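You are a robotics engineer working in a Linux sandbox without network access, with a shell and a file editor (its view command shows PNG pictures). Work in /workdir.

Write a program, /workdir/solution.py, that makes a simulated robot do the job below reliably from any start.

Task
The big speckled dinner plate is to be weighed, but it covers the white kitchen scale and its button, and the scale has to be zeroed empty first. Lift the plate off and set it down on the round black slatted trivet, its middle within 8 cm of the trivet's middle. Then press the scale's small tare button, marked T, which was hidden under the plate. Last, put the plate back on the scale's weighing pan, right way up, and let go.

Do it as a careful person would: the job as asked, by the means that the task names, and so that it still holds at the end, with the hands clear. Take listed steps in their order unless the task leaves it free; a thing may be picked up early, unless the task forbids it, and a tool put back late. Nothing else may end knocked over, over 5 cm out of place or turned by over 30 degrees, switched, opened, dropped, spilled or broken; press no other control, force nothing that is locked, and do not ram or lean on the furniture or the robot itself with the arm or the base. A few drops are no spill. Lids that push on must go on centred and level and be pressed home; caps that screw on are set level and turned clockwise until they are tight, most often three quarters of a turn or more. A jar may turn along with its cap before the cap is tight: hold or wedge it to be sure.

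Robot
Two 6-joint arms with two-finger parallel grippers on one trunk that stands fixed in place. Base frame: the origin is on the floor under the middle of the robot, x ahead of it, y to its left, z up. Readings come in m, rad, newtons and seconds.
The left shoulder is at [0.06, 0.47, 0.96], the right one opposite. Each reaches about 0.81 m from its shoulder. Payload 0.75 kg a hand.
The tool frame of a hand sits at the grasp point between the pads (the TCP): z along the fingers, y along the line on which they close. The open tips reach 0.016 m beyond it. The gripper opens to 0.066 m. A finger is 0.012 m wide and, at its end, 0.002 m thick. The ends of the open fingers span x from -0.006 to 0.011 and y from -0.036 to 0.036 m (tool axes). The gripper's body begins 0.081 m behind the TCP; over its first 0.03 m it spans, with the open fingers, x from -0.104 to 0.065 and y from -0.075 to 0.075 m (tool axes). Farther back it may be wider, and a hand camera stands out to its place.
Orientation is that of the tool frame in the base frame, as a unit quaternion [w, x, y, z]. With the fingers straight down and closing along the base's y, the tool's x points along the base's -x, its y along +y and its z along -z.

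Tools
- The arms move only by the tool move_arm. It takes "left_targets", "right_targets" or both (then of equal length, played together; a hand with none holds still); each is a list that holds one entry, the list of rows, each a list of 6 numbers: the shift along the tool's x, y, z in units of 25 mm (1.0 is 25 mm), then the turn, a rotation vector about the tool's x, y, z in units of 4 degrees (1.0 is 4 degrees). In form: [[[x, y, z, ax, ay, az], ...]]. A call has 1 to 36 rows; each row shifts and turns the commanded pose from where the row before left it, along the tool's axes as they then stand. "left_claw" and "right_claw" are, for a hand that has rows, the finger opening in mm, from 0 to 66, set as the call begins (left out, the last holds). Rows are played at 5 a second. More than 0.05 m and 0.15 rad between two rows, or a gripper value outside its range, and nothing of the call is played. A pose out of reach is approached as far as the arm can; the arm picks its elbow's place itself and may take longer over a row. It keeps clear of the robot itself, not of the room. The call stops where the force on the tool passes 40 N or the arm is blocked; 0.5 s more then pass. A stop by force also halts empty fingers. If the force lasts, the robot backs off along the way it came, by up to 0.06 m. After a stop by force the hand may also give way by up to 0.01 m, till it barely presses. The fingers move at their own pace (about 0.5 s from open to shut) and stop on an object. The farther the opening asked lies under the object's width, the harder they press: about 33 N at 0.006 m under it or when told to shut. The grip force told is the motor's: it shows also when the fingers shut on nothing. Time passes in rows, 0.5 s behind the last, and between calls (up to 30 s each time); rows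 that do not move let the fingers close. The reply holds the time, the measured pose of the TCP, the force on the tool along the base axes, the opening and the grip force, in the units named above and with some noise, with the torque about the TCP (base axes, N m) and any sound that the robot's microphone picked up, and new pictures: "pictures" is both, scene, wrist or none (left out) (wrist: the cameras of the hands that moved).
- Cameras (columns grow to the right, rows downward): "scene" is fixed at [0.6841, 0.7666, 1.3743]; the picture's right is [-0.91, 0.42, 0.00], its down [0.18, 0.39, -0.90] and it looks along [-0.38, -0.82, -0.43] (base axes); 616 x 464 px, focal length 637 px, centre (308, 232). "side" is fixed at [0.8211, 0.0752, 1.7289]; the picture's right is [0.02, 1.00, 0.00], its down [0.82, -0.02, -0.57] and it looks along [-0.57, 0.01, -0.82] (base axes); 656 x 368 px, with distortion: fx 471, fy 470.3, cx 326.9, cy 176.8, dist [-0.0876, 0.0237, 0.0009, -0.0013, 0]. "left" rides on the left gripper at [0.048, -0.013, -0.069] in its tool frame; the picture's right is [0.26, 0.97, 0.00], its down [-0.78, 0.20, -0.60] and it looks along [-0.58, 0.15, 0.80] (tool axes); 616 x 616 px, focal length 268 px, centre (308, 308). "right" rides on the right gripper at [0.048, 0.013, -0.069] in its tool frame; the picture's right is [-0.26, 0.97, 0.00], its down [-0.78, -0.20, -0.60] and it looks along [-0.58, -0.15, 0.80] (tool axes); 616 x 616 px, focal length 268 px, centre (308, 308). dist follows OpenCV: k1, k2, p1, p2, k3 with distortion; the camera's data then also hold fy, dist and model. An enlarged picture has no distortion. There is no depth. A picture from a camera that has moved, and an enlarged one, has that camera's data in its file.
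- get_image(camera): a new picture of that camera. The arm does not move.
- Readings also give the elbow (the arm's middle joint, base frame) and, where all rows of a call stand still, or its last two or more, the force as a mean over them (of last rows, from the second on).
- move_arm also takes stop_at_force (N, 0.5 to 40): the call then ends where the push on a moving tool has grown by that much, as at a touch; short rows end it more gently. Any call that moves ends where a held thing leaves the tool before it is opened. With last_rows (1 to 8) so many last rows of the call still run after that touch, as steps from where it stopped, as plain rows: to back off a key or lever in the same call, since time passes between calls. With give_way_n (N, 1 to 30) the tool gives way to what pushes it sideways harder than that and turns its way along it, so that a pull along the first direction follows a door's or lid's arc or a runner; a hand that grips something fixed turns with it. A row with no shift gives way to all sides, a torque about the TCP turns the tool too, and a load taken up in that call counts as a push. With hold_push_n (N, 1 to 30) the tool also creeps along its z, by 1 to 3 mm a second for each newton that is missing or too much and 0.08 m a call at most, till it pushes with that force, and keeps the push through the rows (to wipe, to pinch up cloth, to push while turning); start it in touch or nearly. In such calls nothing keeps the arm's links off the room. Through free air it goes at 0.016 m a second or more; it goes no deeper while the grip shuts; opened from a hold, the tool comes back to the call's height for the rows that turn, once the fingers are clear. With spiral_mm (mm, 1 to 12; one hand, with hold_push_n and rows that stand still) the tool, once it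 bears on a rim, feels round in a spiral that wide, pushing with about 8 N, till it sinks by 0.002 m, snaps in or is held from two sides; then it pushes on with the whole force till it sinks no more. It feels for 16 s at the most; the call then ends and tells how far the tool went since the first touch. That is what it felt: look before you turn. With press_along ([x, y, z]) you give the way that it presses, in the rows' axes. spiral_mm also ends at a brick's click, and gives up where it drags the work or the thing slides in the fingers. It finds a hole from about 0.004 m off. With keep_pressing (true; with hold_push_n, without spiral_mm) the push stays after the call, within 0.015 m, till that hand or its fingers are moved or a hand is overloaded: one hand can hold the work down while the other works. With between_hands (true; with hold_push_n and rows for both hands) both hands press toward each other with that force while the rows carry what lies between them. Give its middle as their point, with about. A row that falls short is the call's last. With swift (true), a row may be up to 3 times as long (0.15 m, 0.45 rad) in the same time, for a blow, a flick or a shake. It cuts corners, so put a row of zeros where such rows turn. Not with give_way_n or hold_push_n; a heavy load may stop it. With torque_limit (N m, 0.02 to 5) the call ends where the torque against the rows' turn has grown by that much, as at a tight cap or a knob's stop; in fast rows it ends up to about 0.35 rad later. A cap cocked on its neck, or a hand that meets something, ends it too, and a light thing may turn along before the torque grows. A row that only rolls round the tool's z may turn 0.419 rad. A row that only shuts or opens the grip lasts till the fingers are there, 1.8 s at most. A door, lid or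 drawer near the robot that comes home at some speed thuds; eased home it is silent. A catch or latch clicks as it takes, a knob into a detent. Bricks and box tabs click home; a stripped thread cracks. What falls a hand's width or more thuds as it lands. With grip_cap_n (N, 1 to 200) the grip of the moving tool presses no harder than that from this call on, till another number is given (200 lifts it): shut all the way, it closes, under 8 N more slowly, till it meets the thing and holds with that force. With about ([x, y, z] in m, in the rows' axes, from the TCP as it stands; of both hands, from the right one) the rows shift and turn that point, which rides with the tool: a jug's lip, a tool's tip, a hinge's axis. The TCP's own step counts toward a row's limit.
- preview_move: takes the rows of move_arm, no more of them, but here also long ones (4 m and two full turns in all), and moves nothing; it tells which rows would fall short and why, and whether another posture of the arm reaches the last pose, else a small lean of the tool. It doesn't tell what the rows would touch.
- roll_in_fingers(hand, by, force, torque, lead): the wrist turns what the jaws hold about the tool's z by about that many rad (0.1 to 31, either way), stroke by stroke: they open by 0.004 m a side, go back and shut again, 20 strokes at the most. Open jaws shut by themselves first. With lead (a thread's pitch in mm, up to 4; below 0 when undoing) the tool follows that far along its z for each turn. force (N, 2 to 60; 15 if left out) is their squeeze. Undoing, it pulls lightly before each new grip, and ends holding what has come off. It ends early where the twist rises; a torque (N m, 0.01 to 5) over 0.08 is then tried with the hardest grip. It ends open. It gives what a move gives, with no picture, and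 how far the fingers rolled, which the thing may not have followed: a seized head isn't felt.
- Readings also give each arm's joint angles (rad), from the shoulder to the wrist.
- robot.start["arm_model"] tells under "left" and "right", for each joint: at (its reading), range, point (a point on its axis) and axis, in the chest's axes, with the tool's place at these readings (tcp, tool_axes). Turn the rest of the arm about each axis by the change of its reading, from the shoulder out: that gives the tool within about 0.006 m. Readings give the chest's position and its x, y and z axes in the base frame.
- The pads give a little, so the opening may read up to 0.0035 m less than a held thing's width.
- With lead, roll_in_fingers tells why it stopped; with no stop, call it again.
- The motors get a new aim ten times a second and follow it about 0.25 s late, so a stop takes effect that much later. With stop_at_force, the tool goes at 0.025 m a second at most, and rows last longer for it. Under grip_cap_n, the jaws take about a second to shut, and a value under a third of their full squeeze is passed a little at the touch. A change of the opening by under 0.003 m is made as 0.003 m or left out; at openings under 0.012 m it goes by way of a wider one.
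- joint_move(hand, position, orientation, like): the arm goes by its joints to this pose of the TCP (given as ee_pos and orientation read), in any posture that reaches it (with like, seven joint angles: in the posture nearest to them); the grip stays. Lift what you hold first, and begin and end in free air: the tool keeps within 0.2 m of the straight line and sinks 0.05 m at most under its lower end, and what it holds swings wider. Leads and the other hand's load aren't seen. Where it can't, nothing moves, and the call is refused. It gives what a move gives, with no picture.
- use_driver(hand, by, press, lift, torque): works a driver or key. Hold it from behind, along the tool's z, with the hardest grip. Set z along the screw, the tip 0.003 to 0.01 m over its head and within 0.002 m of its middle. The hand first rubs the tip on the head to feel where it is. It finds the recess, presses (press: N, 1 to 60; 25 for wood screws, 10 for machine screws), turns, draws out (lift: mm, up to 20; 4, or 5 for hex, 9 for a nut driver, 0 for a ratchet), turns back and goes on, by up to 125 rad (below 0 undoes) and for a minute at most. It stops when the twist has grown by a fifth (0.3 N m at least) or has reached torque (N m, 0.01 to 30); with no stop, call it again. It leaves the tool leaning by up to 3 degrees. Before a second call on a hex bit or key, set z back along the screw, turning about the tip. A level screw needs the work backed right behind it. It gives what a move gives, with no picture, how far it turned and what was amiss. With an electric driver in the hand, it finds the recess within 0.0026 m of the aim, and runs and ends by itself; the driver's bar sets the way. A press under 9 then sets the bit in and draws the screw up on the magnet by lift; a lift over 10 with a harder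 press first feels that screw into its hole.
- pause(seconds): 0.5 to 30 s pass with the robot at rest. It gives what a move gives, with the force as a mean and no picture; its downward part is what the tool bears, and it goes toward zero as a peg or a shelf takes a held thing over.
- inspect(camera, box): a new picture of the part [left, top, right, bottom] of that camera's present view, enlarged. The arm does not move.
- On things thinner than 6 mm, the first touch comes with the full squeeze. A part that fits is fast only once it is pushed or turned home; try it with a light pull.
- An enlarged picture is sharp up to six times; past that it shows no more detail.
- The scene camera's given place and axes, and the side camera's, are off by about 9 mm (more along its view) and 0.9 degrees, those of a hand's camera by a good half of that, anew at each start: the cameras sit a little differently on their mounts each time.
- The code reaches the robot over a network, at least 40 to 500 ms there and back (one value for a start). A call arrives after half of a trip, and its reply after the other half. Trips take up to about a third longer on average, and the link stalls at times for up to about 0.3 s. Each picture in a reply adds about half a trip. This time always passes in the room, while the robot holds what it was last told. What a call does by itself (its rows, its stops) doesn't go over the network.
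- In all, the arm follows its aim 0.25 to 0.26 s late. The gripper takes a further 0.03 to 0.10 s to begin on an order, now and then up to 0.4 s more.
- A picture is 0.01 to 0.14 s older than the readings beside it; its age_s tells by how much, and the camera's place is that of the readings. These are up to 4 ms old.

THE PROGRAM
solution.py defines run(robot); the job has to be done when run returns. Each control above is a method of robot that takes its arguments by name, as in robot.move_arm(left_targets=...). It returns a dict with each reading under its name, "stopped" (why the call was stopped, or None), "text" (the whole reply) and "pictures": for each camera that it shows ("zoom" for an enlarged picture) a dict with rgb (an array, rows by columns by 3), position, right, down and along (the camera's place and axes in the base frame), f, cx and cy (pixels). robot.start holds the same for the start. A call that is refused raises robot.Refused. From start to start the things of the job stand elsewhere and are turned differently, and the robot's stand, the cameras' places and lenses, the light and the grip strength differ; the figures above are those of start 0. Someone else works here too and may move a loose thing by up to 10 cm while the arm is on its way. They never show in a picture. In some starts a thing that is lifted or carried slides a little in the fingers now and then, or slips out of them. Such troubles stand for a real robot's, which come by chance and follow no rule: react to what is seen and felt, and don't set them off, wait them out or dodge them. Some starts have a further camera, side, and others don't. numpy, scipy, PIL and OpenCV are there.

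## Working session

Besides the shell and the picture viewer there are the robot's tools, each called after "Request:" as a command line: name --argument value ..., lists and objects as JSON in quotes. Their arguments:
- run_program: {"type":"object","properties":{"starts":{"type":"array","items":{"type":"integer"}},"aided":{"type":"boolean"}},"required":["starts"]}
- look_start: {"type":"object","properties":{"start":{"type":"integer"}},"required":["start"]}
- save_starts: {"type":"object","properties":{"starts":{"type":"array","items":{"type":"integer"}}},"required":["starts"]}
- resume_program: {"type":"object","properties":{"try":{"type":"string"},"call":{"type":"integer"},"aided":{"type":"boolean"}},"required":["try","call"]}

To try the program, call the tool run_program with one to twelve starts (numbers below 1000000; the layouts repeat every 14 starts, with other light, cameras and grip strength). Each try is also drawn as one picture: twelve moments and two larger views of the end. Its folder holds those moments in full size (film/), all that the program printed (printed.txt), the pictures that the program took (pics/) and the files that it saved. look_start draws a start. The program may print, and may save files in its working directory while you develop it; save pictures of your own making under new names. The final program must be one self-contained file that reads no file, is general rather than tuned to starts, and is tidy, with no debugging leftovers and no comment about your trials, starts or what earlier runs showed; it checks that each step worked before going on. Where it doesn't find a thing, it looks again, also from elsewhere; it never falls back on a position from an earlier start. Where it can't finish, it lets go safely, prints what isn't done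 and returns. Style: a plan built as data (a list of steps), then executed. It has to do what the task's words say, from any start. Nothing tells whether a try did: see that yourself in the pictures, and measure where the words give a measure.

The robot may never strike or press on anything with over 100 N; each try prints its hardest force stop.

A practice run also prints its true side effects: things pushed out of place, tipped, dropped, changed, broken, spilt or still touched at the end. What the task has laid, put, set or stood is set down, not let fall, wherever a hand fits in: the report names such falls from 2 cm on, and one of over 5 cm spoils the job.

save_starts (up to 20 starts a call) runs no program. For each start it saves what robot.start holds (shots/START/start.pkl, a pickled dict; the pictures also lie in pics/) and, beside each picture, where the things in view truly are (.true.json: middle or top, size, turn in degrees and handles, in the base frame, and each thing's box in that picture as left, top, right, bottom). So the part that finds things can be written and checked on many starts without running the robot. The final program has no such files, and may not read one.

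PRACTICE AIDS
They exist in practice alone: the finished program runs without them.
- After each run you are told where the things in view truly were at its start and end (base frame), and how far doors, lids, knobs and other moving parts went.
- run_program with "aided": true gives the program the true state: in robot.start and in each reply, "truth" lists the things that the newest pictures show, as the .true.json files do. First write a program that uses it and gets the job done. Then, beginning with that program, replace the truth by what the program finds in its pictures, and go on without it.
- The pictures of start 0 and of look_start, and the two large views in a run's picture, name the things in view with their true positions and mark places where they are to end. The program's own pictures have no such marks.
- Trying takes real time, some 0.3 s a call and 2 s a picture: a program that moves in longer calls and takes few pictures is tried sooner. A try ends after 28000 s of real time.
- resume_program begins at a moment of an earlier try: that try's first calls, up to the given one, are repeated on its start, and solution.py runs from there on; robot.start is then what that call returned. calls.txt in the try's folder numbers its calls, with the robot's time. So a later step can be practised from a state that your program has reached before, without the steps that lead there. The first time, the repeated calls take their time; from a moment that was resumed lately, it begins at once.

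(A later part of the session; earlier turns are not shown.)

Request:
run_program --starts '[20,21,22,23,24,25,26,27,28,29,30,31]' --aided true

```text
start 20: the program ran to its end; ended at 104 s after 89 calls; force stops 0; side effects: none; picture: runs/012_start20/film.png
truly, at the start (base frame, m): dinner plate middle [0.399, 0.055, 0.939], turned -90.0 degrees; trivet top [0.395, -0.168, 0.928], turned 14.0 degrees; kitchen scale pan top [0.439, 0.055, 0.928], turned -90.0 degrees; trivet middle [0.395, -0.168, 0.919], turned 14.0 degrees; kitchen scale middle [0.421, 0.055, 0.919], turned -90.0 degrees; sauce bowl middle [0.615, -0.115, 0.944], turned -90.0 degrees; serving plate middle [0.63, 0.125, 0.92], turned -90.0 degrees
truly, at the end (base frame, m): dinner plate middle [0.429, 0.06, 0.939], turned -89.0 degrees; trivet top [0.395, -0.168, 0.928], turned 14.0 degrees; kitchen scale tare button middle [0.335, 0.0, 0.929], slid to -0.0 (shut 0.0, open 0.002); kitchen scale pan top [0.439, 0.055, 0.928], turned -90.0 degrees; kitchen scale middle [0.421, 0.055, 0.919], turned -90.0 degrees; trivet middle [0.395, -0.168, 0.919], turned 14.0 degrees; sauce bowl middle [0.615, -0.115, 0.944], turned -90.0 degrees; serving plate middle [0.63, 0.125, 0.92], turned -90.0 degrees
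truly, parts that move: kitchen scale tare button slides from 0 (shut) to 2 (open) mm: -0 at the start, -0 to 2 on the way, -0 at the end; right pan cupboard door turns from 0 (shut) to 108 (open) degrees: 0 at the start, 0 to 0 on the way, 0 at the end; top drawer unit drawer slides from 0 (shut) to 475 (open) mm: 0 at the start, 0 to 0 on the way, 0 at the end
Done: the plate is back on the zeroed scale.

start 21: the program ran to its end; ended at 114 s after 88 calls; force stops 0; side effects: none; picture: runs/012_start21/film.png
truly, at the start (base frame, m): dinner plate middle [0.449, 0.205, 0.939], turned -90.0 degrees; trivet top [0.438, -0.067, 0.928], turned 25.0 degrees; kitchen scale pan top [0.489, 0.205, 0.928], turned -90.0 degrees; kitchen scale middle [0.471, 0.205, 0.919], turned -90.0 degrees; trivet middle [0.438, -0.067, 0.919], turned 25.0 degrees; serving plate middle [0.68, 0.275, 0.92], turned -90.0 degrees; sauce bowl middle [0.665, 0.035, 0.944], turned -90.0 degrees
truly, at the end (base frame, m): dinner plate middle [0.483, 0.205, 0.939], turned -90.0 degrees; trivet top [0.438, -0.067, 0.928], turned 25.0 degrees; kitchen scale tare button middle [0.385, 0.15, 0.929], slid to -0.0 (shut 0.0, open 0.002); kitchen scale pan top [0.489, 0.205, 0.928], turned -90.0 degrees; kitchen scale middle [0.471, 0.205, 0.919], turned -90.0 degrees; trivet middle [0.438, -0.067, 0.919], turned 25.0 degrees; serving plate middle [0.68, 0.275, 0.92], turned -90.0 degrees; sauce bowl middle [0.665, 0.035, 0.944], turned -90.0 degrees; tablespoon middle [0.625, -0.335, 0.919], turned 82.0 degrees
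truly, parts that move: kitchen scale tare button slides from 0 (shut) to 2 (open) mm: -0 at the start, -0 to 2 on the way, -0 at the end; right pan cupboard door turns from 0 (shut) to 108 (open) degrees: 0 at the start, 0 to 0 on the way, 0 at the end; top drawer unit drawer slides from 0 (shut) to 475 (open) mm: 0 at the start, 0 to 0 on the way, 0 at the end; second drawer unit drawer slides from 0 (shut) to 475 (open) mm: 0 at the start, 0 to 0 on the way, 0 at the end
Done: the plate is back on the zeroed scale.

start 22: the program ran to its end; ended at 116 s after 88 calls; force stops 0; side effects: none; picture: runs/012_start22/film.png
truly, at the start (base frame, m): dinner plate middle [0.449, 0.205, 0.939], turned -90.0 degrees; trivet top [0.456, -0.066, 0.928], turned -100.0 degrees; kitchen scale pan top [0.489, 0.205, 0.928], turned -90.0 degrees; trivet middle [0.456, -0.066, 0.919], turned -100.0 degrees; kitchen scale middle [0.471, 0.205, 0.919], turned -90.0 degrees; sauce bowl middle [0.665, 0.035, 0.944], turned -90.0 degrees
truly, at the end (base frame, m): dinner plate middle [0.487, 0.199, 0.939], turned -93.0 degrees; trivet top [0.456, -0.066, 0.928], turned -100.0 degrees; kitchen scale tare button middle [0.385, 0.15, 0.929], slid to -0.0 (shut 0.0, open 0.002); kitchen scale pan top [0.489, 0.205, 0.928], turned -90.0 degrees; kitchen scale middle [0.471, 0.205, 0.919], turned -90.0 degrees; trivet middle [0.456, -0.066, 0.919], turned -100.0 degrees; serving plate middle [0.68, 0.275, 0.92], turned -90.0 degrees; sauce bowl middle [0.665, 0.035, 0.944], turned -90.0 degrees; tablespoon middle [0.625, -0.335, 0.919], turned 82.0 degrees
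truly, parts that move: kitchen scale tare button slides from 0 (shut) to 2 (open) mm: -0 at the start, -0 to 2 on the way, -0 at the end; right pan cupboard door turns from 0 (shut) to 108 (open) degrees: 0 at the start, 0 to 0 on the way, 0 at the end; top drawer unit drawer slides from 0 (shut) to 475 (open) mm: 0 at the start, 0 to 0 on the way, 0 at the end; second drawer unit drawer slides from 0 (shut) to 475 (open) mm: 0 at the start, 0 to 0 on the way, 0 at the end
Done: the plate is back on the zeroed scale.

start 23: the program ran to its end; ended at 150 s after 91 calls; force stops 0; side effects: none; picture: runs/012_start23/film.png
truly, at the start (base frame, m): dinner plate middle [0.399, 0.205, 0.939], turned -90.0 degrees; trivet top [0.377, -0.042, 0.928], turned 127.0 degrees; kitchen scale pan top [0.439, 0.205, 0.928], turned -90.0 degrees; trivet middle [0.377, -0.042, 0.919], turned 127.0 degrees; kitchen scale middle [0.421, 0.205, 0.919], turned -90.0 degrees; sauce bowl middle [0.615, 0.035, 0.944], turned -90.0 degrees; serving plate middle [0.63, 0.275, 0.92], turned -90.0 degrees; tablespoon middle [0.575, -0.335, 0.919], turned 82.0 degrees
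truly, at the end (base frame, m): dinner plate middle [0.434, 0.205, 0.939], turned -91.0 degrees; trivet top [0.377, -0.042, 0.928], turned 127.0 degrees; kitchen scale tare button middle [0.335, 0.15, 0.929], slid to -0.0 (shut 0.0, open 0.002); kitchen scale pan top [0.439, 0.205, 0.928], turned -90.0 degrees; kitchen scale middle [0.421, 0.205, 0.919], turned -90.0 degrees; trivet middle [0.377, -0.042, 0.919], turned 127.0 degrees; serving plate middle [0.63, 0.275, 0.92], turned -90.0 degrees; tablespoon middle [0.575, -0.335, 0.919], turned 82.0 degrees; sauce bowl middle [0.615, 0.035, 0.944], turned -90.0 degrees
truly, parts that move: kitchen scale tare button slides from 0 (shut) to 2 (open) mm: -0 at the start, -0 to 2 on the way, -0 at the end; right pan cupboard door turns from 0 (shut) to 108 (open) degrees: 0 at the start, 0 to 0 on the way, 0 at the end; top drawer unit drawer slides from 0 (shut) to 475 (open) mm: 0 at the start, 0 to 0 on the way, 0 at the end
Done: the plate is back on the zeroed scale.

start 24: the program ran to its end; ended at 241 s after 168 calls; force stops 0; side effects: none; picture: runs/012_start24/film.png
truly, at the start (base frame, m): dinner plate middle [0.399, 0.205, 0.939], turned -90.0 degrees; trivet top [0.343, -0.052, 0.928], turned -94.0 degrees; kitchen scale pan top [0.439, 0.205, 0.928], turned -90.0 degrees; trivet middle [0.343, -0.052, 0.919], turned -94.0 degrees; kitchen scale middle [0.421, 0.205, 0.919], turned -90.0 degrees; sauce bowl middle [0.615, 0.035, 0.944], turned -90.0 degrees; serving plate middle [0.63, 0.275, 0.92], turned -90.0 degrees; tablespoon middle [0.575, -0.335, 0.919], turned 82.0 degrees
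truly, at the end (base frame, m): dinner plate middle [0.321, -0.06, 0.936], turned -101.0 degrees; trivet top [0.341, -0.053, 0.928], turned -93.0 degrees; kitchen scale tare button middle [0.335, 0.15, 0.929], slid to -0.0 (shut 0.0, open 0.002); kitchen scale pan top [0.439, 0.205, 0.928], turned -90.0 degrees; trivet middle [0.342, -0.053, 0.919], turned -93.0 degrees; kitchen scale middle [0.421, 0.205, 0.919], turned -90.0 degrees; tablespoon middle [0.575, -0.335, 0.919], turned 82.0 degrees; sauce bowl middle [0.615, 0.035, 0.944], turned -90.0 degrees
truly, parts that move: kitchen scale tare button slides from 0 (shut) to 2 (open) mm: -0 at the start, -0 to -0 on the way, -0 at the end; right pan cupboard door turns from 0 (shut) to 108 (open) degrees: 0 at the start, 0 to 0 on the way, 0 at the end; top drawer unit drawer slides from 0 (shut) to 475 (open) mm: 0 at the start, 0 to 0 on the way, 0 at the end
Not done: set the plate down on the trivet; press the tare button; put the plate back on the pan

start 25: the program ran to its end; ended at 125 s after 89 calls; force stops 0; side effects: none; picture: runs/012_start25/film.png
truly, at the start (base frame, m): dinner plate middle [0.449, 0.205, 0.939], turned -90.0 degrees; trivet top [0.424, -0.015, 0.928], turned 93.0 degrees; kitchen scale tare button middle [0.385, 0.15, 0.929], slid to -0.0 (shut 0.0, open 0.002); kitchen scale pan top [0.489, 0.205, 0.928], turned -90.0 degrees; kitchen scale middle [0.471, 0.205, 0.919], turned -90.0 degrees; trivet middle [0.424, -0.015, 0.919], turned 93.0 degrees; serving plate middle [0.68, 0.275, 0.92], turned -90.0 degrees; igniter button middle [0.54, -0.707, 0.951], slid to -0.0 (shut 0.0, open 0.006); chilli seed bowl middle [0.64, -0.5, 0.929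], turned -90.0 degrees; front left burner knob middle [0.522, -0.772, 0.954], turned to 0.0 degrees (shut 0.0, open 170.0); teaspoon middle [0.69, 0.445, 0.917], turned -10.0 degrees; tablespoon middle [0.625, -0.335, 0.919], turned 82.0 degrees; garlic bulb middle [0.65, 0.585, 0.947], turned -70.0 degrees
truly, at the end (base frame, m): dinner plate middle [0.487, 0.205, 0.939], turned -91.0 degrees; trivet top [0.424, -0.015, 0.928], turned 93.0 degrees; kitchen scale tare button middle [0.385, 0.15, 0.929], slid to -0.0 (shut 0.0, open 0.002); kitchen scale pan top [0.489, 0.205, 0.928], turned -90.0 degrees; kitchen scale middle [0.471, 0.205, 0.919], turned -90.0 degrees; trivet middle [0.424, -0.015, 0.919], turned 93.0 degrees; serving plate middle [0.68, 0.275, 0.92], turned -90.0 degrees; sauce bowl middle [0.665, 0.035, 0.944], turned -90.0 degrees; tablespoon middle [0.625, -0.335, 0.919], turned 82.0 degrees
truly, parts that move: kitchen scale tare button slides from 0 (shut) to 2 (open) mm: -0 at the start, -0 to 2 on the way, -0 at the end; igniter button slides from 0 (shut) to 6 (open) mm: -0 at the start, -0 to -0 on the way, -0 at the end; front left burner knob turns from 0 (shut) to 170 (open) degrees: 0 at the start, 0 to 0 on the way, 0 at the end; right pan cupboard door turns from 0 (shut) to 108 (open) degrees: 0 at the start, 0 to 0 on the way, 0 at the end; top drawer unit drawer slides from 0 (shut) to 475 (open) mm: 0 at the start, 0 to 0 on the way, 0 at the end
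Done: the plate is back on the zeroed scale.

start 26: the program ran to its end; ended at 109 s after 88 calls; force stops 0; side effects: none; picture: runs/012_start26/film.png
truly, at the start (base frame, m): dinner plate middle [0.499, 0.205, 0.939], turned -90.0 degrees; trivet top [0.48, -0.214, 0.928], turned -70.0 degrees; kitchen scale pan top [0.539, 0.205, 0.928], turned -90.0 degrees; kitchen scale middle [0.521, 0.205, 0.919], turned -90.0 degrees; trivet middle [0.48, -0.214, 0.919], turned -70.0 degrees
truly, at the end (base frame, m): dinner plate middle [0.536, 0.206, 0.939], turned -94.0 degrees; trivet top [0.48, -0.214, 0.928], turned -70.0 degrees; kitchen scale tare button middle [0.435, 0.15, 0.929], slid to -0.0 (shut 0.0, open 0.002); kitchen scale pan top [0.539, 0.205, 0.928], turned -90.0 degrees; kitchen scale middle [0.521, 0.205, 0.919], turned -90.0 degrees; trivet middle [0.48, -0.214, 0.919], turned -70.0 degrees; serving plate middle [0.73, 0.275, 0.92], turned -90.0 degrees; sauce bowl middle [0.715, 0.035, 0.944], turned -90.0 degrees
truly, parts that move: kitchen scale tare button slides from 0 (shut) to 2 (open) mm: -0 at the start, -0 to 2 on the way, -0 at the end; right pan cupboard door turns from 0 (shut) to 108 (open) degrees: 0 at the start, 0 to 0 on the way, 0 at the end; top drawer unit drawer slides from 0 (shut) to 475 (open) mm: 0 at the start, 0 to 0 on the way, 0 at the end; second drawer unit drawer slides from 0 (shut) to 475 (open) mm: 0 at the start, 0 to 0 on the way, 0 at the end
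Done: the plate is back on the zeroed scale.

start 27: the program ran to its end; ended at 126 s after 89 calls; force stops 0; side effects: none; picture: runs/012_start27/film.png
truly, at the start (base frame, m): dinner plate middle [0.449, 0.205, 0.939], turned -90.0 degrees; trivet top [0.429, -0.111, 0.928], turned -174.0 degrees; kitchen scale pan top [0.489, 0.205, 0.928], turned -90.0 degrees; kitchen scale middle [0.471, 0.205, 0.919], turned -90.0 degrees; trivet middle [0.429, -0.111, 0.919], turned -174.0 degrees; serving plate middle [0.68, 0.275, 0.92], turned -90.0 degrees; sauce bowl middle [0.665, 0.035, 0.944], turned -90.0 degrees
truly, at the end (base frame, m): dinner plate middle [0.49, 0.203, 0.939], turned -91.0 degrees; trivet top [0.429, -0.111, 0.928], turned -174.0 degrees; kitchen scale tare button middle [0.385, 0.15, 0.929], slid to -0.0 (shut 0.0, open 0.002); kitchen scale pan top [0.489, 0.205, 0.928], turned -90.0 degrees; kitchen scale middle [0.471, 0.205, 0.919], turned -90.0 degrees; trivet middle [0.429, -0.111, 0.919], turned -174.0 degrees; serving plate middle [0.68, 0.275, 0.92], turned -90.0 degrees; sauce bowl middle [0.665, 0.035, 0.944], turned -90.0 degrees; tablespoon middle [0.625, -0.335, 0.919], turned 82.0 degrees
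truly, parts that move: kitchen scale tare button slides from 0 (shut) to 2 (open) mm: -0 at the start, -0 to 2 on the way, -0 at the end; right pan cupboard door turns from 0 (shut) to 108 (open) degrees: 0 at the start, 0 to 0 on the way, 0 at the end; top drawer unit drawer slides from 0 (shut) to 475 (open) mm: 0 at the start, 0 to 0 on the way, 0 at the end; second drawer unit drawer slides from 0 (shut) to 475 (open) mm: 0 at the start, 0 to 0 on the way, 0 at the end
Done: the plate is back on the zeroed scale.

start 28: the program ran to its end; ended at 117 s after 89 calls; force stops 0; side effects: none; picture: runs/012_start28/film.png
truly, at the start (base frame, m): dinner plate middle [0.449, 0.255, 0.939], turned -90.0 degrees; trivet top [0.446, -0.076, 0.928], turned -36.0 degrees; kitchen scale pan top [0.489, 0.255, 0.928], turned -90.0 degrees; kitchen scale middle [0.471, 0.255, 0.919], turned -90.0 degrees; igniter button middle [0.54, -0.657, 0.951], slid to -0.0 (shut 0.0, open 0.006); front left burner knob middle [0.522, -0.722, 0.954], turned to 0.0 degrees (shut 0.0, open 170.0); trivet middle [0.446, -0.076, 0.919], turned -36.0 degrees; chilli seed bowl middle [0.64, -0.45, 0.929], turned -90.0 degrees; steel skimmer middle [0.608, -0.765, 1.103], turned -142.0 degrees
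truly, at the end (base frame, m): dinner plate middle [0.486, 0.256, 0.939], turned -96.0 degrees; trivet top [0.446, -0.076, 0.928], turned -36.0 degrees; kitchen scale tare button middle [0.385, 0.2, 0.929], slid to -0.0 (shut 0.0, open 0.002); kitchen scale pan top [0.489, 0.255, 0.928], turned -90.0 degrees; kitchen scale middle [0.471, 0.255, 0.919], turned -90.0 degrees; trivet middle [0.446, -0.076, 0.919], turned -36.0 degrees; serving plate middle [0.68, 0.325, 0.92], turned -90.0 degrees; sauce bowl middle [0.665, 0.085, 0.944], turned -90.0 degrees; tablespoon middle [0.625, -0.285, 0.919], turned 82.0 degrees
truly, parts that move: igniter button slides from 0 (shut) to 6 (open) mm: -0 at the start, -0 to -0 on the way, -0 at the end; front left burner knob turns from 0 (shut) to 170 (open) degrees: 0 at the start, 0 to 0 on the way, 0 at the end; kitchen scale tare button slides from 0 (shut) to 2 (open) mm: -0 at the start, -0 to 2 on the way, -0 at the end; right pan cupboard door turns from 0 (shut) to 108 (open) degrees: 0 at the start, 0 to 0 on the way, 0 at the end; top drawer unit drawer slides from 0 (shut) to 475 (open) mm: 0 at the start, 0 to 0 on the way, 0 at the end; second drawer unit drawer slides from 0 (shut) to 475 (open) mm: 0 at the start, 0 to 0 on the way, 0 at the end
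Done: the plate is back on the zeroed scale.

start 29: the program ran to its end; ended at 134 s after 87 calls; force stops 0; side effects: none; picture: runs/012_start29/film.png
truly, at the start (base frame, m): dinner plate middle [0.449, 0.205, 0.939], turned -90.0 degrees; trivet top [0.394, -0.056, 0.928], turned 11.0 degrees; kitchen scale pan top [0.489, 0.205, 0.928], turned -90.0 degrees; trivet middle [0.394, -0.056, 0.919], turned 11.0 degrees; kitchen scale middle [0.471, 0.205, 0.919], turned -90.0 degrees; serving plate middle [0.68, 0.275, 0.92], turned -90.0 degrees; sauce bowl middle [0.665, 0.035, 0.944], turned -90.0 degrees
truly, at the end (base frame, m): dinner plate middle [0.483, 0.203, 0.939], turned -91.0 degrees; trivet top [0.394, -0.056, 0.928], turned 11.0 degrees; kitchen scale tare button middle [0.385, 0.15, 0.929], slid to -0.0 (shut 0.0, open 0.002); kitchen scale pan top [0.489, 0.205, 0.928], turned -90.0 degrees; kitchen scale middle [0.471, 0.205, 0.919], turned -90.0 degrees; trivet middle [0.394, -0.056, 0.919], turned 11.0 degrees; serving plate middle [0.68, 0.275, 0.92], turned -90.0 degrees; sauce bowl middle [0.665, 0.035, 0.944], turned -90.0 degrees; tablespoon middle [0.625, -0.335, 0.919], turned 82.0 degrees
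truly, parts that move: kitchen scale tare button slides from 0 (shut) to 2 (open) mm: -0 at the start, -0 to 2 on the way, -0 at the end; right pan cupboard door turns from 0 (shut) to 108 (open) degrees: 0 at the start, 0 to 0 on the way, 0 at the end; top drawer unit drawer slides from 0 (shut) to 475 (open) mm: 0 at the start, 0 to 0 on the way, 0 at the end
Done: the plate is back on the zeroed scale.

start 30: the program ran to its end; ended at 120 s after 90 calls; force stops 0; side effects: none; picture: runs/012_start30/film.png
truly, at the start (base frame, m): dinner plate middle [0.449, 0.255, 0.939], turned -90.0 degrees; trivet top [0.409, -0.025, 0.928], turned -114.0 degrees; kitchen scale tare button middle [0.385, 0.2, 0.929], slid to -0.0 (shut 0.0, open 0.002); kitchen scale pan top [0.489, 0.255, 0.928], turned -90.0 degrees; kitchen scale middle [0.471, 0.255, 0.919], turned -90.0 degrees; igniter button middle [0.54, -0.657, 0.951], slid to -0.0 (shut 0.0, open 0.006); front left burner knob middle [0.522, -0.722, 0.954], turned to 0.0 degrees (shut 0.0, open 170.0); chilli seed bowl middle [0.64, -0.45, 0.929], turned -90.0 degrees; trivet middle [0.409, -0.025, 0.919], turned -114.0 degrees; steel skimmer middle [0.608, -0.765, 1.103], turned -142.0 degrees
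truly, at the end (base frame, m): dinner plate middle [0.484, 0.258, 0.939], turned -91.0 degrees; trivet top [0.409, -0.025, 0.928], turned -114.0 degrees; kitchen scale tare button middle [0.385, 0.2, 0.929], slid to -0.0 (shut 0.0, open 0.002); kitchen scale pan top [0.489, 0.255, 0.928], turned -90.0 degrees; kitchen scale middle [0.471, 0.255, 0.919], turned -90.0 degrees; trivet middle [0.409, -0.025, 0.919], turned -114.0 degrees; serving plate middle [0.68, 0.325, 0.92], turned -90.0 degrees; sauce bowl middle [0.665, 0.085, 0.944], turned -90.0 degrees; tablespoon middle [0.625, -0.285, 0.919], turned 82.0 degrees
truly, parts that move: kitchen scale tare button slides from 0 (shut) to 2 (open) mm: -0 at the start, -0 to 1.8 on the way, -0 at the end; igniter button slides from 0 (shut) to 6 (open) mm: -0 at the start, -0 to -0 on the way, -0 at the end; front left burner knob turns from 0 (shut) to 170 (open) degrees: 0 at the start, 0 to 0 on the way, 0 at the end; right pan cupboard door turns from 0 (shut) to 108 (open) degrees: 0 at the start, 0 to 0 on the way, 0 at the end; top drawer unit drawer slides from 0 (shut) to 475 (open) mm: 0 at the start, 0 to 0 on the way, 0 at the end; second drawer unit drawer slides from 0 (shut) to 475 (open) mm: 0 at the start, 0 to 0 on the way, 0 at the end
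Done: the plate is back on the zeroed scale.

start 31: the program ran to its end; ended at 123 s after 88 calls; force stops 0; side effects: none; picture: runs/012_start31/film.png
truly, at the start (base frame, m): dinner plate middle [0.499, 0.155, 0.939], turned -90.0 degrees; trivet top [0.481, -0.085, 0.928], turned -122.0 degrees; kitchen scale tare button middle [0.435, 0.1, 0.929], slid to -0.0 (shut 0.0, open 0.002); kitchen scale pan top [0.539, 0.155, 0.928], turned -90.0 degrees; trivet middle [0.481, -0.085, 0.919], turned -122.0 degrees; kitchen scale middle [0.521, 0.155, 0.919], turned -90.0 degrees
truly, at the end (base frame, m): dinner plate middle [0.532, 0.154, 0.939], turned -88.0 degrees; trivet top [0.481, -0.085, 0.928], turned -122.0 degrees; kitchen scale tare button middle [0.435, 0.1, 0.929], slid to -0.0 (shut 0.0, open 0.002); kitchen scale pan top [0.539, 0.155, 0.928], turned -90.0 degrees; kitchen scale middle [0.521, 0.155, 0.919], turned -90.0 degrees; trivet middle [0.481, -0.085, 0.919], turned -122.0 degrees; serving plate middle [0.73, 0.225, 0.92], turned -90.0 degrees; sauce bowl middle [0.715, -0.015, 0.944], turned -90.0 degrees
truly, parts that move: kitchen scale tare button slides from 0 (shut) to 2 (open) mm: -0 at the start, -0 to 1.6 on the way, -0 at the end; right pan cupboard door turns from 0 (shut) to 108 (open) degrees: 0 at the start, 0 to 0 on the way, 0 at the end; top drawer unit drawer slides from 0 (shut) to 475 (open) mm: 0 at the start, 0 to 0 on the way, 0 at the end
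Done: the plate is back on the zeroed scale.
```

```bash
cd /workdir && ls && wc -l src/*.py && cat build.sh && cat src/a_head.py src/b_geom.py
```

```text
build.sh
calib0.py
data.py
devlib.py
exp.py
exp2.py
exp_full.py
fingerfit.py
jerr.py
jerr2.py
kin.py
lg.sh
m.py
mont.py
my
pics
rep.py
runs
shots
show.py
shown.py
solution.py
src
start0
summ.py
t1.py
t2.py
t3.py
t4.py
t5.py
t6.py
t7.py
t8.py
t_plate.py
vis0.py
vt.py
   31 src/a_head.py
   57 src/b_geom.py
  186 src/c_vision.py
  158 src/d_arm.py
  320 src/e_job.py
   54 src/z_dev.py
  806 total
#!/bin/bash
# build.sh final | dev [extra files]
cd /workdir
cat src/a_head.py src/b_geom.py src/c_vision.py src/d_arm.py src/e_job.py > solution.py
if [ "$1" = dev ]; then shift; cat "$@" src/z_dev.py >> solution.py; fi
python -c "import ast;ast.parse(open('solution.py').read())"
"""Weigh the dinner plate: plate to the trivet, press tare, plate back onto the scale.

The left hand does the work. The right hand stays above the counter and lends its camera as an
observer. Lengths are in metres; a thing's pose is [x, y, z, tilt about x, tilt about y, yaw].
"""
from collections import namedtuple
from functools import partial

import cv2
import numpy as np
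from scipy.ndimage import map_coordinates
from scipy.spatial.transform import Rotation

# Sizes of the things.
COUNTER_Z = 0.910
SUPPORT_Z = 0.928                       # top of the scale and of the trivet
PLATE_RADIUS, FOOT_RADIUS, PLATE_HEIGHT = 0.114, 0.060, 0.020
RIM_Z = SUPPORT_Z + PLATE_HEIGHT
TRIVET_RADIUS, SLAT_PITCH, BAR_WIDTH = 0.088, 0.020, 0.009
SCALE_HALF, SCALE_CORNER = np.array([0.110, 0.085]), 0.015
PAN_ON_SCALE = np.array([0.018, 0.0, 0.0])
BUTTON_ON_SCALE, BUTTON_RADIUS = np.array([-0.086, -0.055, 0.003]), 0.009
UP = np.array([0.0, 0.0, 1.0])

Step = namedtuple("Step", "aim actions check")


class Trouble(Exception):
    """A step did not do what it should."""


# ---------------------------------------------------------------- geometry

def unit(v):
    return v / np.linalg.norm(v, axis=-1, keepdims=True)


def turn(rotvec):
    return Rotation.from_rotvec(rotvec).as_matrix()


def rotvec(matrix):
    return Rotation.from_matrix(matrix).as_rotvec()


def heading(yaw):
    return np.array([np.cos(yaw), np.sin(yaw), 0.0])


def placed(pose, points):
    """Points of a thing, given in its own axes, in the base frame."""
    return pose[:3] + points @ (turn([pose[3], pose[4], 0]) @ turn(UP * pose[5])).T


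def level(x, y, z, yaw=0.0):
    return np.array([x, y, z, 0.0, 0.0, yaw])


def tilt_of(pose):
    return np.degrees(np.hypot(pose[3], pose[4]))


def gap(a, b):
    return np.hypot(a[0] - b[0], a[1] - b[1])


def span(reach, step):
    return np.arange(-reach, reach + step / 2, step)


def grid(*axes):
    return np.stack(np.meshgrid(*axes, indexing="ij"), -1).reshape(-1, len(axes))


CIRCLE = np.array([heading(a) for a in np.linspace(0, 2 * np.pi, 120, endpoint=False)])
RIM = CIRCLE * PLATE_RADIUS


def scale_outline():
    half = np.append(SCALE_HALF, 1.0)
    box = CIRCLE / np.max(abs(CIRCLE) / half, axis=1, keepdims=True)
    core = np.clip(box, SCALE_CORNER - half, half - SCALE_CORNER)
    return core + SCALE_CORNER * unit(box - core)


SCALE_OUTLINE = scale_outline()
```

```bash
cd /workdir && cat src/c_vision.py
```

```text
# ---------------------------------------------------------------- seeing

class View:
    """A picture with the camera that took it."""

    def __init__(self, picture):
        self.rgb = picture["rgb"].astype(np.float32)
        self.position = np.array(picture["position"], float)
        self.axes = turn(rotvec(np.column_stack([picture[k] for k in ("right", "down", "along")])))
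        self.focal = picture["f"]
        self.centre = np.array([picture["cx"], picture["cy"]]) - 0.5
        self.gray = cv2.GaussianBlur(cv2.cvtColor(self.rgb, cv2.COLOR_RGB2GRAY), (0, 0), 0.8)
        self.white = np.percentile(self.gray, 98)

    def project(self, points):
        local = (points - self.position) @ self.axes
        return local[..., :2] / np.maximum(local[..., 2:], 1e-3) * self.focal + self.centre

    def at(self, image, points):
        return sample(image, self.project(points))


def sample(image, pixels):
    """Values of the image at these pixels, nan outside it."""
    return map_coordinates(image, [pixels[..., 1], pixels[..., 0]], order=1, cval=np.nan)


def best_apart(poses, scores, count, apart=0.03):
    """The best-scoring poses, no two of them close together."""
    picked, scores = [], scores.copy()
    while len(picked) < count and scores.max() > 0:
        picked.append(poses[scores.argmax()])
        scores[np.linalg.norm(poses[:, :2] - picked[-1][:2], axis=1) < apart] = 0
    return picked


def search_white(view, outline, centres, turns, count):
    """Rough poses at which the outline is white inside and darker outside."""
    poses, scores = [], []
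    for angles in turns:
        ring = placed(np.r_[0, 0, 0, angles], outline[::3])
        inner = view.at(view.gray, centres[:, None] + 0.88 * ring)
        outer = view.at(view.gray, centres[:, None] + 1.12 * ring)
        core = view.at(view.gray, centres[:, None] + 0.45 * ring[::5])
        edge = np.clip(np.nan_to_num(inner - outer) / (0.25 * view.white), 0, 1)
        scores.append((edge * (inner > 0.6 * view.white)).mean(1) * (core > 0.6 * view.white).mean(1))
        poses.append(np.column_stack([centres, np.tile(angles, (len(centres), 1))]))
    return best_apart(np.vstack(poses), np.concatenate(scores), count)


def fit_outline(view, outline, start, leeway, reaches, dark=False):
    """Fit an outline to the edges near it. Gives the pose and the share that lies on an edge.

    The thing is lighter than what is around it, or darker if dark is set. The leeway says how
    far each part of the pose may differ from the start; the reaches are in pixels.
    """
    pose, stiffness = np.array(start, float), np.diag(np.array(leeway) ** -2.0)
    for reach in reaches:
        pixels = view.project(placed(pose, outline))
        normals = unit((np.roll(pixels, -1, 0) - np.roll(pixels, 1, 0)) @ [[0, -1], [1, 0]])
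        normals *= np.sign(np.sum(normals * (pixels - pixels.mean(0)))) * (-1 if dark else 1)
        steps = span(reach + 1, 0.25)
        values = sample(view.gray, pixels[:, None] + normals[:, None] * steps[:, None])
        drops = np.nan_to_num(values[:, :-8] - values[:, 8:]) * (values[:, :-8] > 0.45 * view.white)
        strong = drops > np.maximum(0.05 * view.white, 0.35 * drops.max(1, keepdims=True))
        peaks = strong[:, 1:-1] & (drops[:, 1:-1] >= np.maximum(drops[:, :-2], drops[:, 2:]))
        seen = peaks.any(1)
        edges = pixels + normals * steps[peaks.argmax(1) + 5][:, None]

        def misses(p):
            return np.sum((view.project(placed(p, outline)) - edges) * normals, 1)[seen]

        for tolerance in np.geomspace(reach / 2, max(0.6, reach / 8), 6):
            miss = misses(pose)
            slopes = np.array([(misses(pose + d) - miss) / 1e-5 for d in 1e-5 * np.eye(6)])
            weighted = slopes / (1 + (miss / tolerance) ** 2) ** 2
            pose -= np.linalg.solve(weighted @ slopes.T + stiffness,
                                    weighted @ miss + stiffness @ (pose - start))
    return pose, np.sum(abs(misses(pose)) < 1.0) / len(outline)


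def find_discs(view, expected, reach, rise, tilt):
    """Poses at which a white disc of the dinner plate's size fits the picture, best first.

    They differ from the expected pose by at most reach sideways, rise in height and tilt in degrees.
    """
    centres = expected[:3] + grid(span(reach, 0.012), span(reach, 0.012), span(rise / 2, rise / 2))
    ahead = unit((expected[:3] - view.position)[:2])
    turns = [expected[3:] + np.radians(a) * np.array([-ahead[1], ahead[0], 0]) for a in (-5, 0, 5)]
    fits = [fit_outline(view, RIM, start, [0.05, 0.05, 0.03, 0.15, 0.15, 1e-3], (14, 10, 6, 3, 2))
            for start in [expected] + search_white(view, RIM, centres, turns, 6)]
    return [pose for pose, share in sorted(fits, key=lambda fit: -fit[1])
            if share > 0.4 and gap(pose, expected) < 1.5 * reach
            and abs(pose[2] - expected[2]) < rise and tilt_of(pose - expected) < tilt]


def refit_rim(view, pose, ahead):
    """The rim as seen from close by, where it is expected within about 2 cm; or None."""
    starts = [pose + np.r_[along * ahead + up * UP, 0, 0, 0]
              for along in (-0.01, 0, 0.01) for up in span(0.018, 0.006)]
    fits = [fit_outline(view, RIM, start, [0.004] * 3 + [0.004, 0.004, 1e-3], (12, 6, 3, 2))
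            for start in starts]
    pose, share = max(fits, key=lambda fit: fit[1])
    return pose if share > 0.22 else None


def find_trivet(view):
    """Middle of the trivet's top, or None: a colourless ring with slats on the reddish counter."""
    step = 0.0025
    xs, ys = np.arange(0.1, 0.8, step), np.arange(-0.55, 0.55, step)
    colour = cv2.GaussianBlur(view.rgb, (0, 0), 1.0) + 8
    redness = np.log(colour[..., 0] / colour[..., 1:].mean(2))
    top = np.nan_to_num(view.at(redness, grid(xs, ys, [SUPPORT_Z - 0.002]))).reshape(len(xs), -1)
    top = np.clip((cv2.GaussianBlur(top, (0, 0), 4) - top) / 0.03, -1, 1).astype(np.float32)
    side = span(0.1, step)
    x, y = np.meshgrid(side, side, indexing="ij")
    radius = np.hypot(x, y)
    best, best_match = None, 0.35
    for angle in np.radians(np.arange(0, 180, 5)):
        slats = (x * np.cos(angle) + y * np.sin(angle) + BAR_WIDTH / 2) % SLAT_PITCH < BAR_WIDTH
        bars = ((slats | (radius > TRIVET_RADIUS - BAR_WIDTH)) & (radius < TRIVET_RADIUS)).astype(np.float32)
        pattern = cv2.GaussianBlur(bars, (0, 0), 0.8) - cv2.GaussianBlur(bars, (0, 0), 4)
        pattern /= abs(pattern).sum()
        _, match, _, (col, row) = cv2.minMaxLoc(cv2.matchTemplate(top, pattern, cv2.TM_CCORR))
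        if match > best_match:
            best, best_match = level(xs[row] + 0.1, ys[col] + 0.1, SUPPORT_Z), match
    return best


def button_contrast(view, centres):
    """How much darker than the white round it a button at each of these places would be."""
    ring = CIRCLE[::6] * BUTTON_RADIUS
    inner = view.at(view.gray, centres[:, None] + 0.8 * ring)
    outer = view.at(view.gray, centres[:, None] + 1.25 * ring)
    return np.clip(np.nan_to_num(1 - inner / outer) * (outer > 0.4 * view.white), -0.5, 0.5).mean(1) * 2


def find_button(view, around, reach):
    """Middle of the round dark tare button near this point and at its height, or None."""
    centres = around + grid(span(reach, 0.001), span(reach, 0.001), [0])
    contrast = button_contrast(view, centres)
    if contrast.max() < 0.6:
        return None
    return centres[contrast > contrast.max() - 0.03].mean(0)


def find_scale(view, around, reach, leeway):
    """Pose of the bare scale's top, or None. Its button tells front from back."""
    centres = grid(around[0] + span(reach, 0.012), around[1] + span(reach, 0.012), [around[2]])
    turns = [(0, 0, yaw) for yaw in np.radians(np.arange(-90, 90, 10))]
    fits = [fit_outline(view, SCALE_OUTLINE, start, leeway, (16, 10, 6, 3, 2))
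            for start in search_white(view, SCALE_OUTLINE, centres, turns, 4)]
    for pose, share in sorted(fits, key=lambda fit: -fit[1]):
        for pose in (pose, pose + [0, 0, 0, 0, 0, np.pi]):
            if share > 0.4 and find_button(view, placed(pose, BUTTON_ON_SCALE), 0.01) is not None:
                return pose
    return None


def camera_offset(view, position, axes, opening):
    """How far a hand's camera truly sits from its given place (tool axes), from its open fingers."""
    edges = [((5.0, 2.1, 15.5), (9.9, 12.0, -8.0), 14), ((4.3, 0.3, 16.0), (-3.6, 0.3, 16.0), 6),
             ((-5.7, 0.4, 13.7), (-14.8, 2.9, -12.0), 14)]          # a fingertip's outline, mm

    def on_both_fingers(points):
        points = points / 1000 + [0, opening / 2, 0]
        return position + np.vstack([points, points * [1, -1, 1]]) @ axes.T

    outline = on_both_fingers(np.vstack([np.linspace(a, b, n) for a, b, n in edges]))
    further = on_both_fingers(np.vstack([np.linspace(a, b, n) + 0.01 * np.subtract(b, a) for a, b, n in edges]))
    inside = on_both_fingers(np.tile([0.0, 4.0, 2.0], (len(outline) // 2, 1)))
    pixels = view.project(outline)
    normals = unit((view.project(further) - pixels) @ [[0, -1], [1, 0]])
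    normals *= np.sign(np.sum(normals * (pixels - view.project(inside)), 1))[:, None]

    def contrasts(image, offsets, width):
        pixels = view.project(outline - (offsets @ axes.T)[:, None])
        return np.nan_to_num(sample(image, pixels + width * normals) - sample(image, pixels - width * normals))

    rough = grid(*[span(0.016, 0.001)] * 3)
    contrast = contrasts(cv2.GaussianBlur(np.log(view.gray + 15), (0, 0), 1.5), rough, 2.5)
    fine = rough[np.clip(contrast, -0.3, 0.6).mean(1).argmax()] + grid(*[span(0.0012, 0.0002)] * 3)
    contrast = contrasts(view.gray, fine, 1.2)
    return fine[(contrast / (abs(contrast).max(0) + 10)).mean(1).argmax()]
```

```bash
cd /workdir && cat src/d_arm.py
```

```text
# ---------------------------------------------------------------- moving

# Reading minus command of each joint (rad) as it turns forward and as it turns back.
FRICTION_LAG = np.array([[-4, 2, 0, 2, -1, -4], [3, 32, 17, 8, 10, 3]]) / 1000
PLATE_LAG = np.array([[0, 5, 3, 8, 0, 0], [0, 13, 3, 8, 0, 0]]) / 1000
JOINTS = [0, 1, 3, 4, 5, 6]
STILL = [[0.0] * 6]


class Arm:
    """One arm. Its joints trail their command, so a path is commanded ahead by their lag."""

    def __init__(self, robot, side):
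        self.robot, self.side = robot, side
        self.model = {k: np.array(robot.start["arm_model"][side][k]) for k in ("at", "point", "axis", "tcp")}
        self.shoulder = self.model["point"][1] + robot.start["chest position"]
        self.lags = {False: FRICTION_LAG.copy(), True: FRICTION_LAG + PLATE_LAG}
        self.loaded = False
        self.camera_offset = np.zeros(3)
        self.read(robot.start)
        self.command = self.position, self.axes

    def read(self, reply):
        self.reply = reply
        self.position = np.array(reply[self.side + "_ee_pos"])
        self.axes = Rotation.from_quat(np.roll(reply[self.side + "_orientation"], -1)).as_matrix()
        self.joints = np.array(reply[self.side + "_joint angles"])[JOINTS]
        self.opening = reply[self.side + "_grip_width"]

    def look(self):
        view = View(self.robot.get_image(camera=self.side)["pictures"][self.side])
        view.position += self.axes @ self.camera_offset
        return view

    def jacobian(self, joints):
        axes, shift, lines = np.eye(3), np.zeros(3), []
        for angle, i in zip(joints, JOINTS):
            point, axis = self.model["point"][i], unit(self.model["axis"][i])
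            lines.append((axes @ point + shift, axes @ axis))
            step = turn(axis * (angle - self.model["at"][i]))
            axes, shift = axes @ step, shift + axes @ (point - step @ point)
        tcp = axes @ self.model["tcp"] + shift
        return np.array([np.r_[np.cross(axis, tcp - point), axis] for point, axis in lines]).T

    def joint_change(self, joints, start, end):
        twist = np.r_[end[0] - start[0], rotvec(end[1] @ start[1].T)]
        jacobian = self.jacobian(joints)
        return np.linalg.solve(jacobian.T @ jacobian + 1e-5 * np.eye(6), jacobian.T @ twist)

    def lag(self):
        return self.joint_change(self.joints, self.command, (self.position, self.axes))

    def rows_to(self, position, axes, step):
        """Rows that take the command to this pose in a straight line."""
        shift, swing = position - self.command[0], rotvec(self.command[1].T @ axes)
        count = int(max(1, np.ceil(np.linalg.norm(shift) / step), np.ceil(np.linalg.norm(swing) / 0.14)))
        rows = [np.r_[(self.command[1] @ turn(swing * i / count)).T @ shift / 0.025,
                      np.degrees(swing) / 4] / count for i in range(count)]
        self.command = position, axes
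        return [row.tolist() for row in rows]

    def play(self, rows, opening=None, **options):
        """Play the rows. Gives why the arm stopped short of their end, or None."""
        if opening is not None:
            options[self.side + "_claw"] = opening * 1000
        for first in range(0, len(rows), 36):
            self.read(self.robot.move_arm(**{self.side + "_targets": [rows[first:first + 36]]}, **options))
            if self.reply["stopped"]:
                return self.reply["stopped"]
        return None

    def swing_to(self, position, axes, posture):
        """Go by the joints; afterwards the command is known to be exactly this pose."""
        orientation = np.roll(Rotation.from_matrix(axes).as_quat(), 1)
        self.read(self.robot.joint_move(hand=self.side, position=position.tolist(),
                                        orientation=orientation.tolist(), like=posture))
        self.command = position, axes

    def rest(self):
        """Set the command to where the hand is, as is needed after a stop."""
        self.command = self.position, self.axes
        self.swing_to(self.position, self.axes, self.reply[self.side + "_joint angles"])

    def move(self, position, axes=None, step=0.025, opening=None, free=True):
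        """Move the hand itself along a straight line. In free air, learn the joints' lag from it."""
        axes = self.axes if axes is None else axes
        shift, swing = position - self.position, rotvec(axes @ self.axes.T)
        count = int(max(1, np.ceil(np.linalg.norm(shift) / step), np.ceil(np.linalg.norm(swing) / (4 * step))))
        lags, lag, before = self.lags[self.loaded], self.lag(), self.joints
        joints, pose, rows = before, (self.position, self.axes), []
        for share in np.arange(1, count + 1) / count:
            onward = self.position + share * shift, turn(share * swing) @ self.axes
            change = self.joint_change(joints, pose, onward)
            joints, pose = joints + change, onward
            full = np.where(change > 0, lags[0], lags[1])
            lag = full + (lag - full) * np.exp(-abs(change) / 0.002)
            trail = self.jacobian(joints) @ lag
            rows += self.rows_to(pose[0] - trail[:3], turn(-trail[3:]) @ pose[1], 0.045)
        stopped = self.play(rows + STILL, opening)
        if stopped:
            self.rest()
            raise Trouble(f"the {self.side} arm stopped: {stopped}")
        if free:
            sliding = (abs(lag - full) < 0.001) & (abs(self.joints - before) > 0.003)
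            seen = np.clip(self.lag(), -0.03, 0.08)
            lags[0] = np.where(sliding & (change > 0), seen, np.minimum(lags[0], seen))
            lags[1] = np.where(sliding & (change < 0), seen, np.maximum(lags[1], seen))

    def settle(self, position, axes=None, within=0.003, **options):
        """Move, and trim till the hand is there."""
        axes = self.axes if axes is None else axes
        for _ in range(4):
            self.move(position, axes, **options)
            if np.linalg.norm(self.position - position) < within:
                return
        if np.linalg.norm(self.position - position) > 0.02:
            raise Trouble(f"the {self.side} hand does not get to its place")

    def grip(self, opening, rows=3):
        self.play(STILL * rows, opening)


class Observer:
    """The camera of the idle hand. It is levelled on the resting plate, as its own tilt is unsure."""

    def __init__(self, arm):
        self.arm, self.righting, self.rise = arm, np.eye(3), 0.0
        view = View(arm.reply["pictures"][arm.side])
        self.mount, self.mount_axes = arm.axes.T @ (view.position - arm.position), arm.axes.T @ view.axes

    def aim(self, place, right_end, left_end):
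        """From this place, put both ends of the work area in the clear part of the picture."""
        rays = unit(np.array([right_end[:3], left_end[:3]]) - place) @ self.righting
        camera = Rotation.align_vectors(rays, unit(np.array([[-0.4, -0.53, 1], [0.4, -0.53, 1]])))[0]
        axes = camera.as_matrix() @ self.mount_axes.T
        self.arm.move(place - axes @ self.mount, axes, step=0.035, free=False)

    def look(self):
        view = self.arm.look()
        view.axes, view.position = self.righting @ view.axes, view.position + self.rise * UP
        return view

    def level_on(self, view, plate, within):
        """Correct the camera so that this plate lies flat on a support, if its height fits that."""
        righting = turn([-plate[3], -plate[4], 0])
        centre = view.position + righting @ (plate[:3] - view.position)
        if abs(centre[2] - RIM_Z) > within:
            return None
        self.righting, self.rise = righting @ self.righting, self.rise + RIM_Z - centre[2]
        return level(centre[0], centre[1], RIM_Z)

    def first_sight(self, expected, reach):
        """Find the plate on its support and level on it. Smaller crockery seems to lie much lower."""
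        view = self.look()
        plates = (self.level_on(view, pose, 0.03) for pose in find_discs(view, expected, reach, 0.06, 10))
        return next((plate for plate in plates if plate is not None), None)
```

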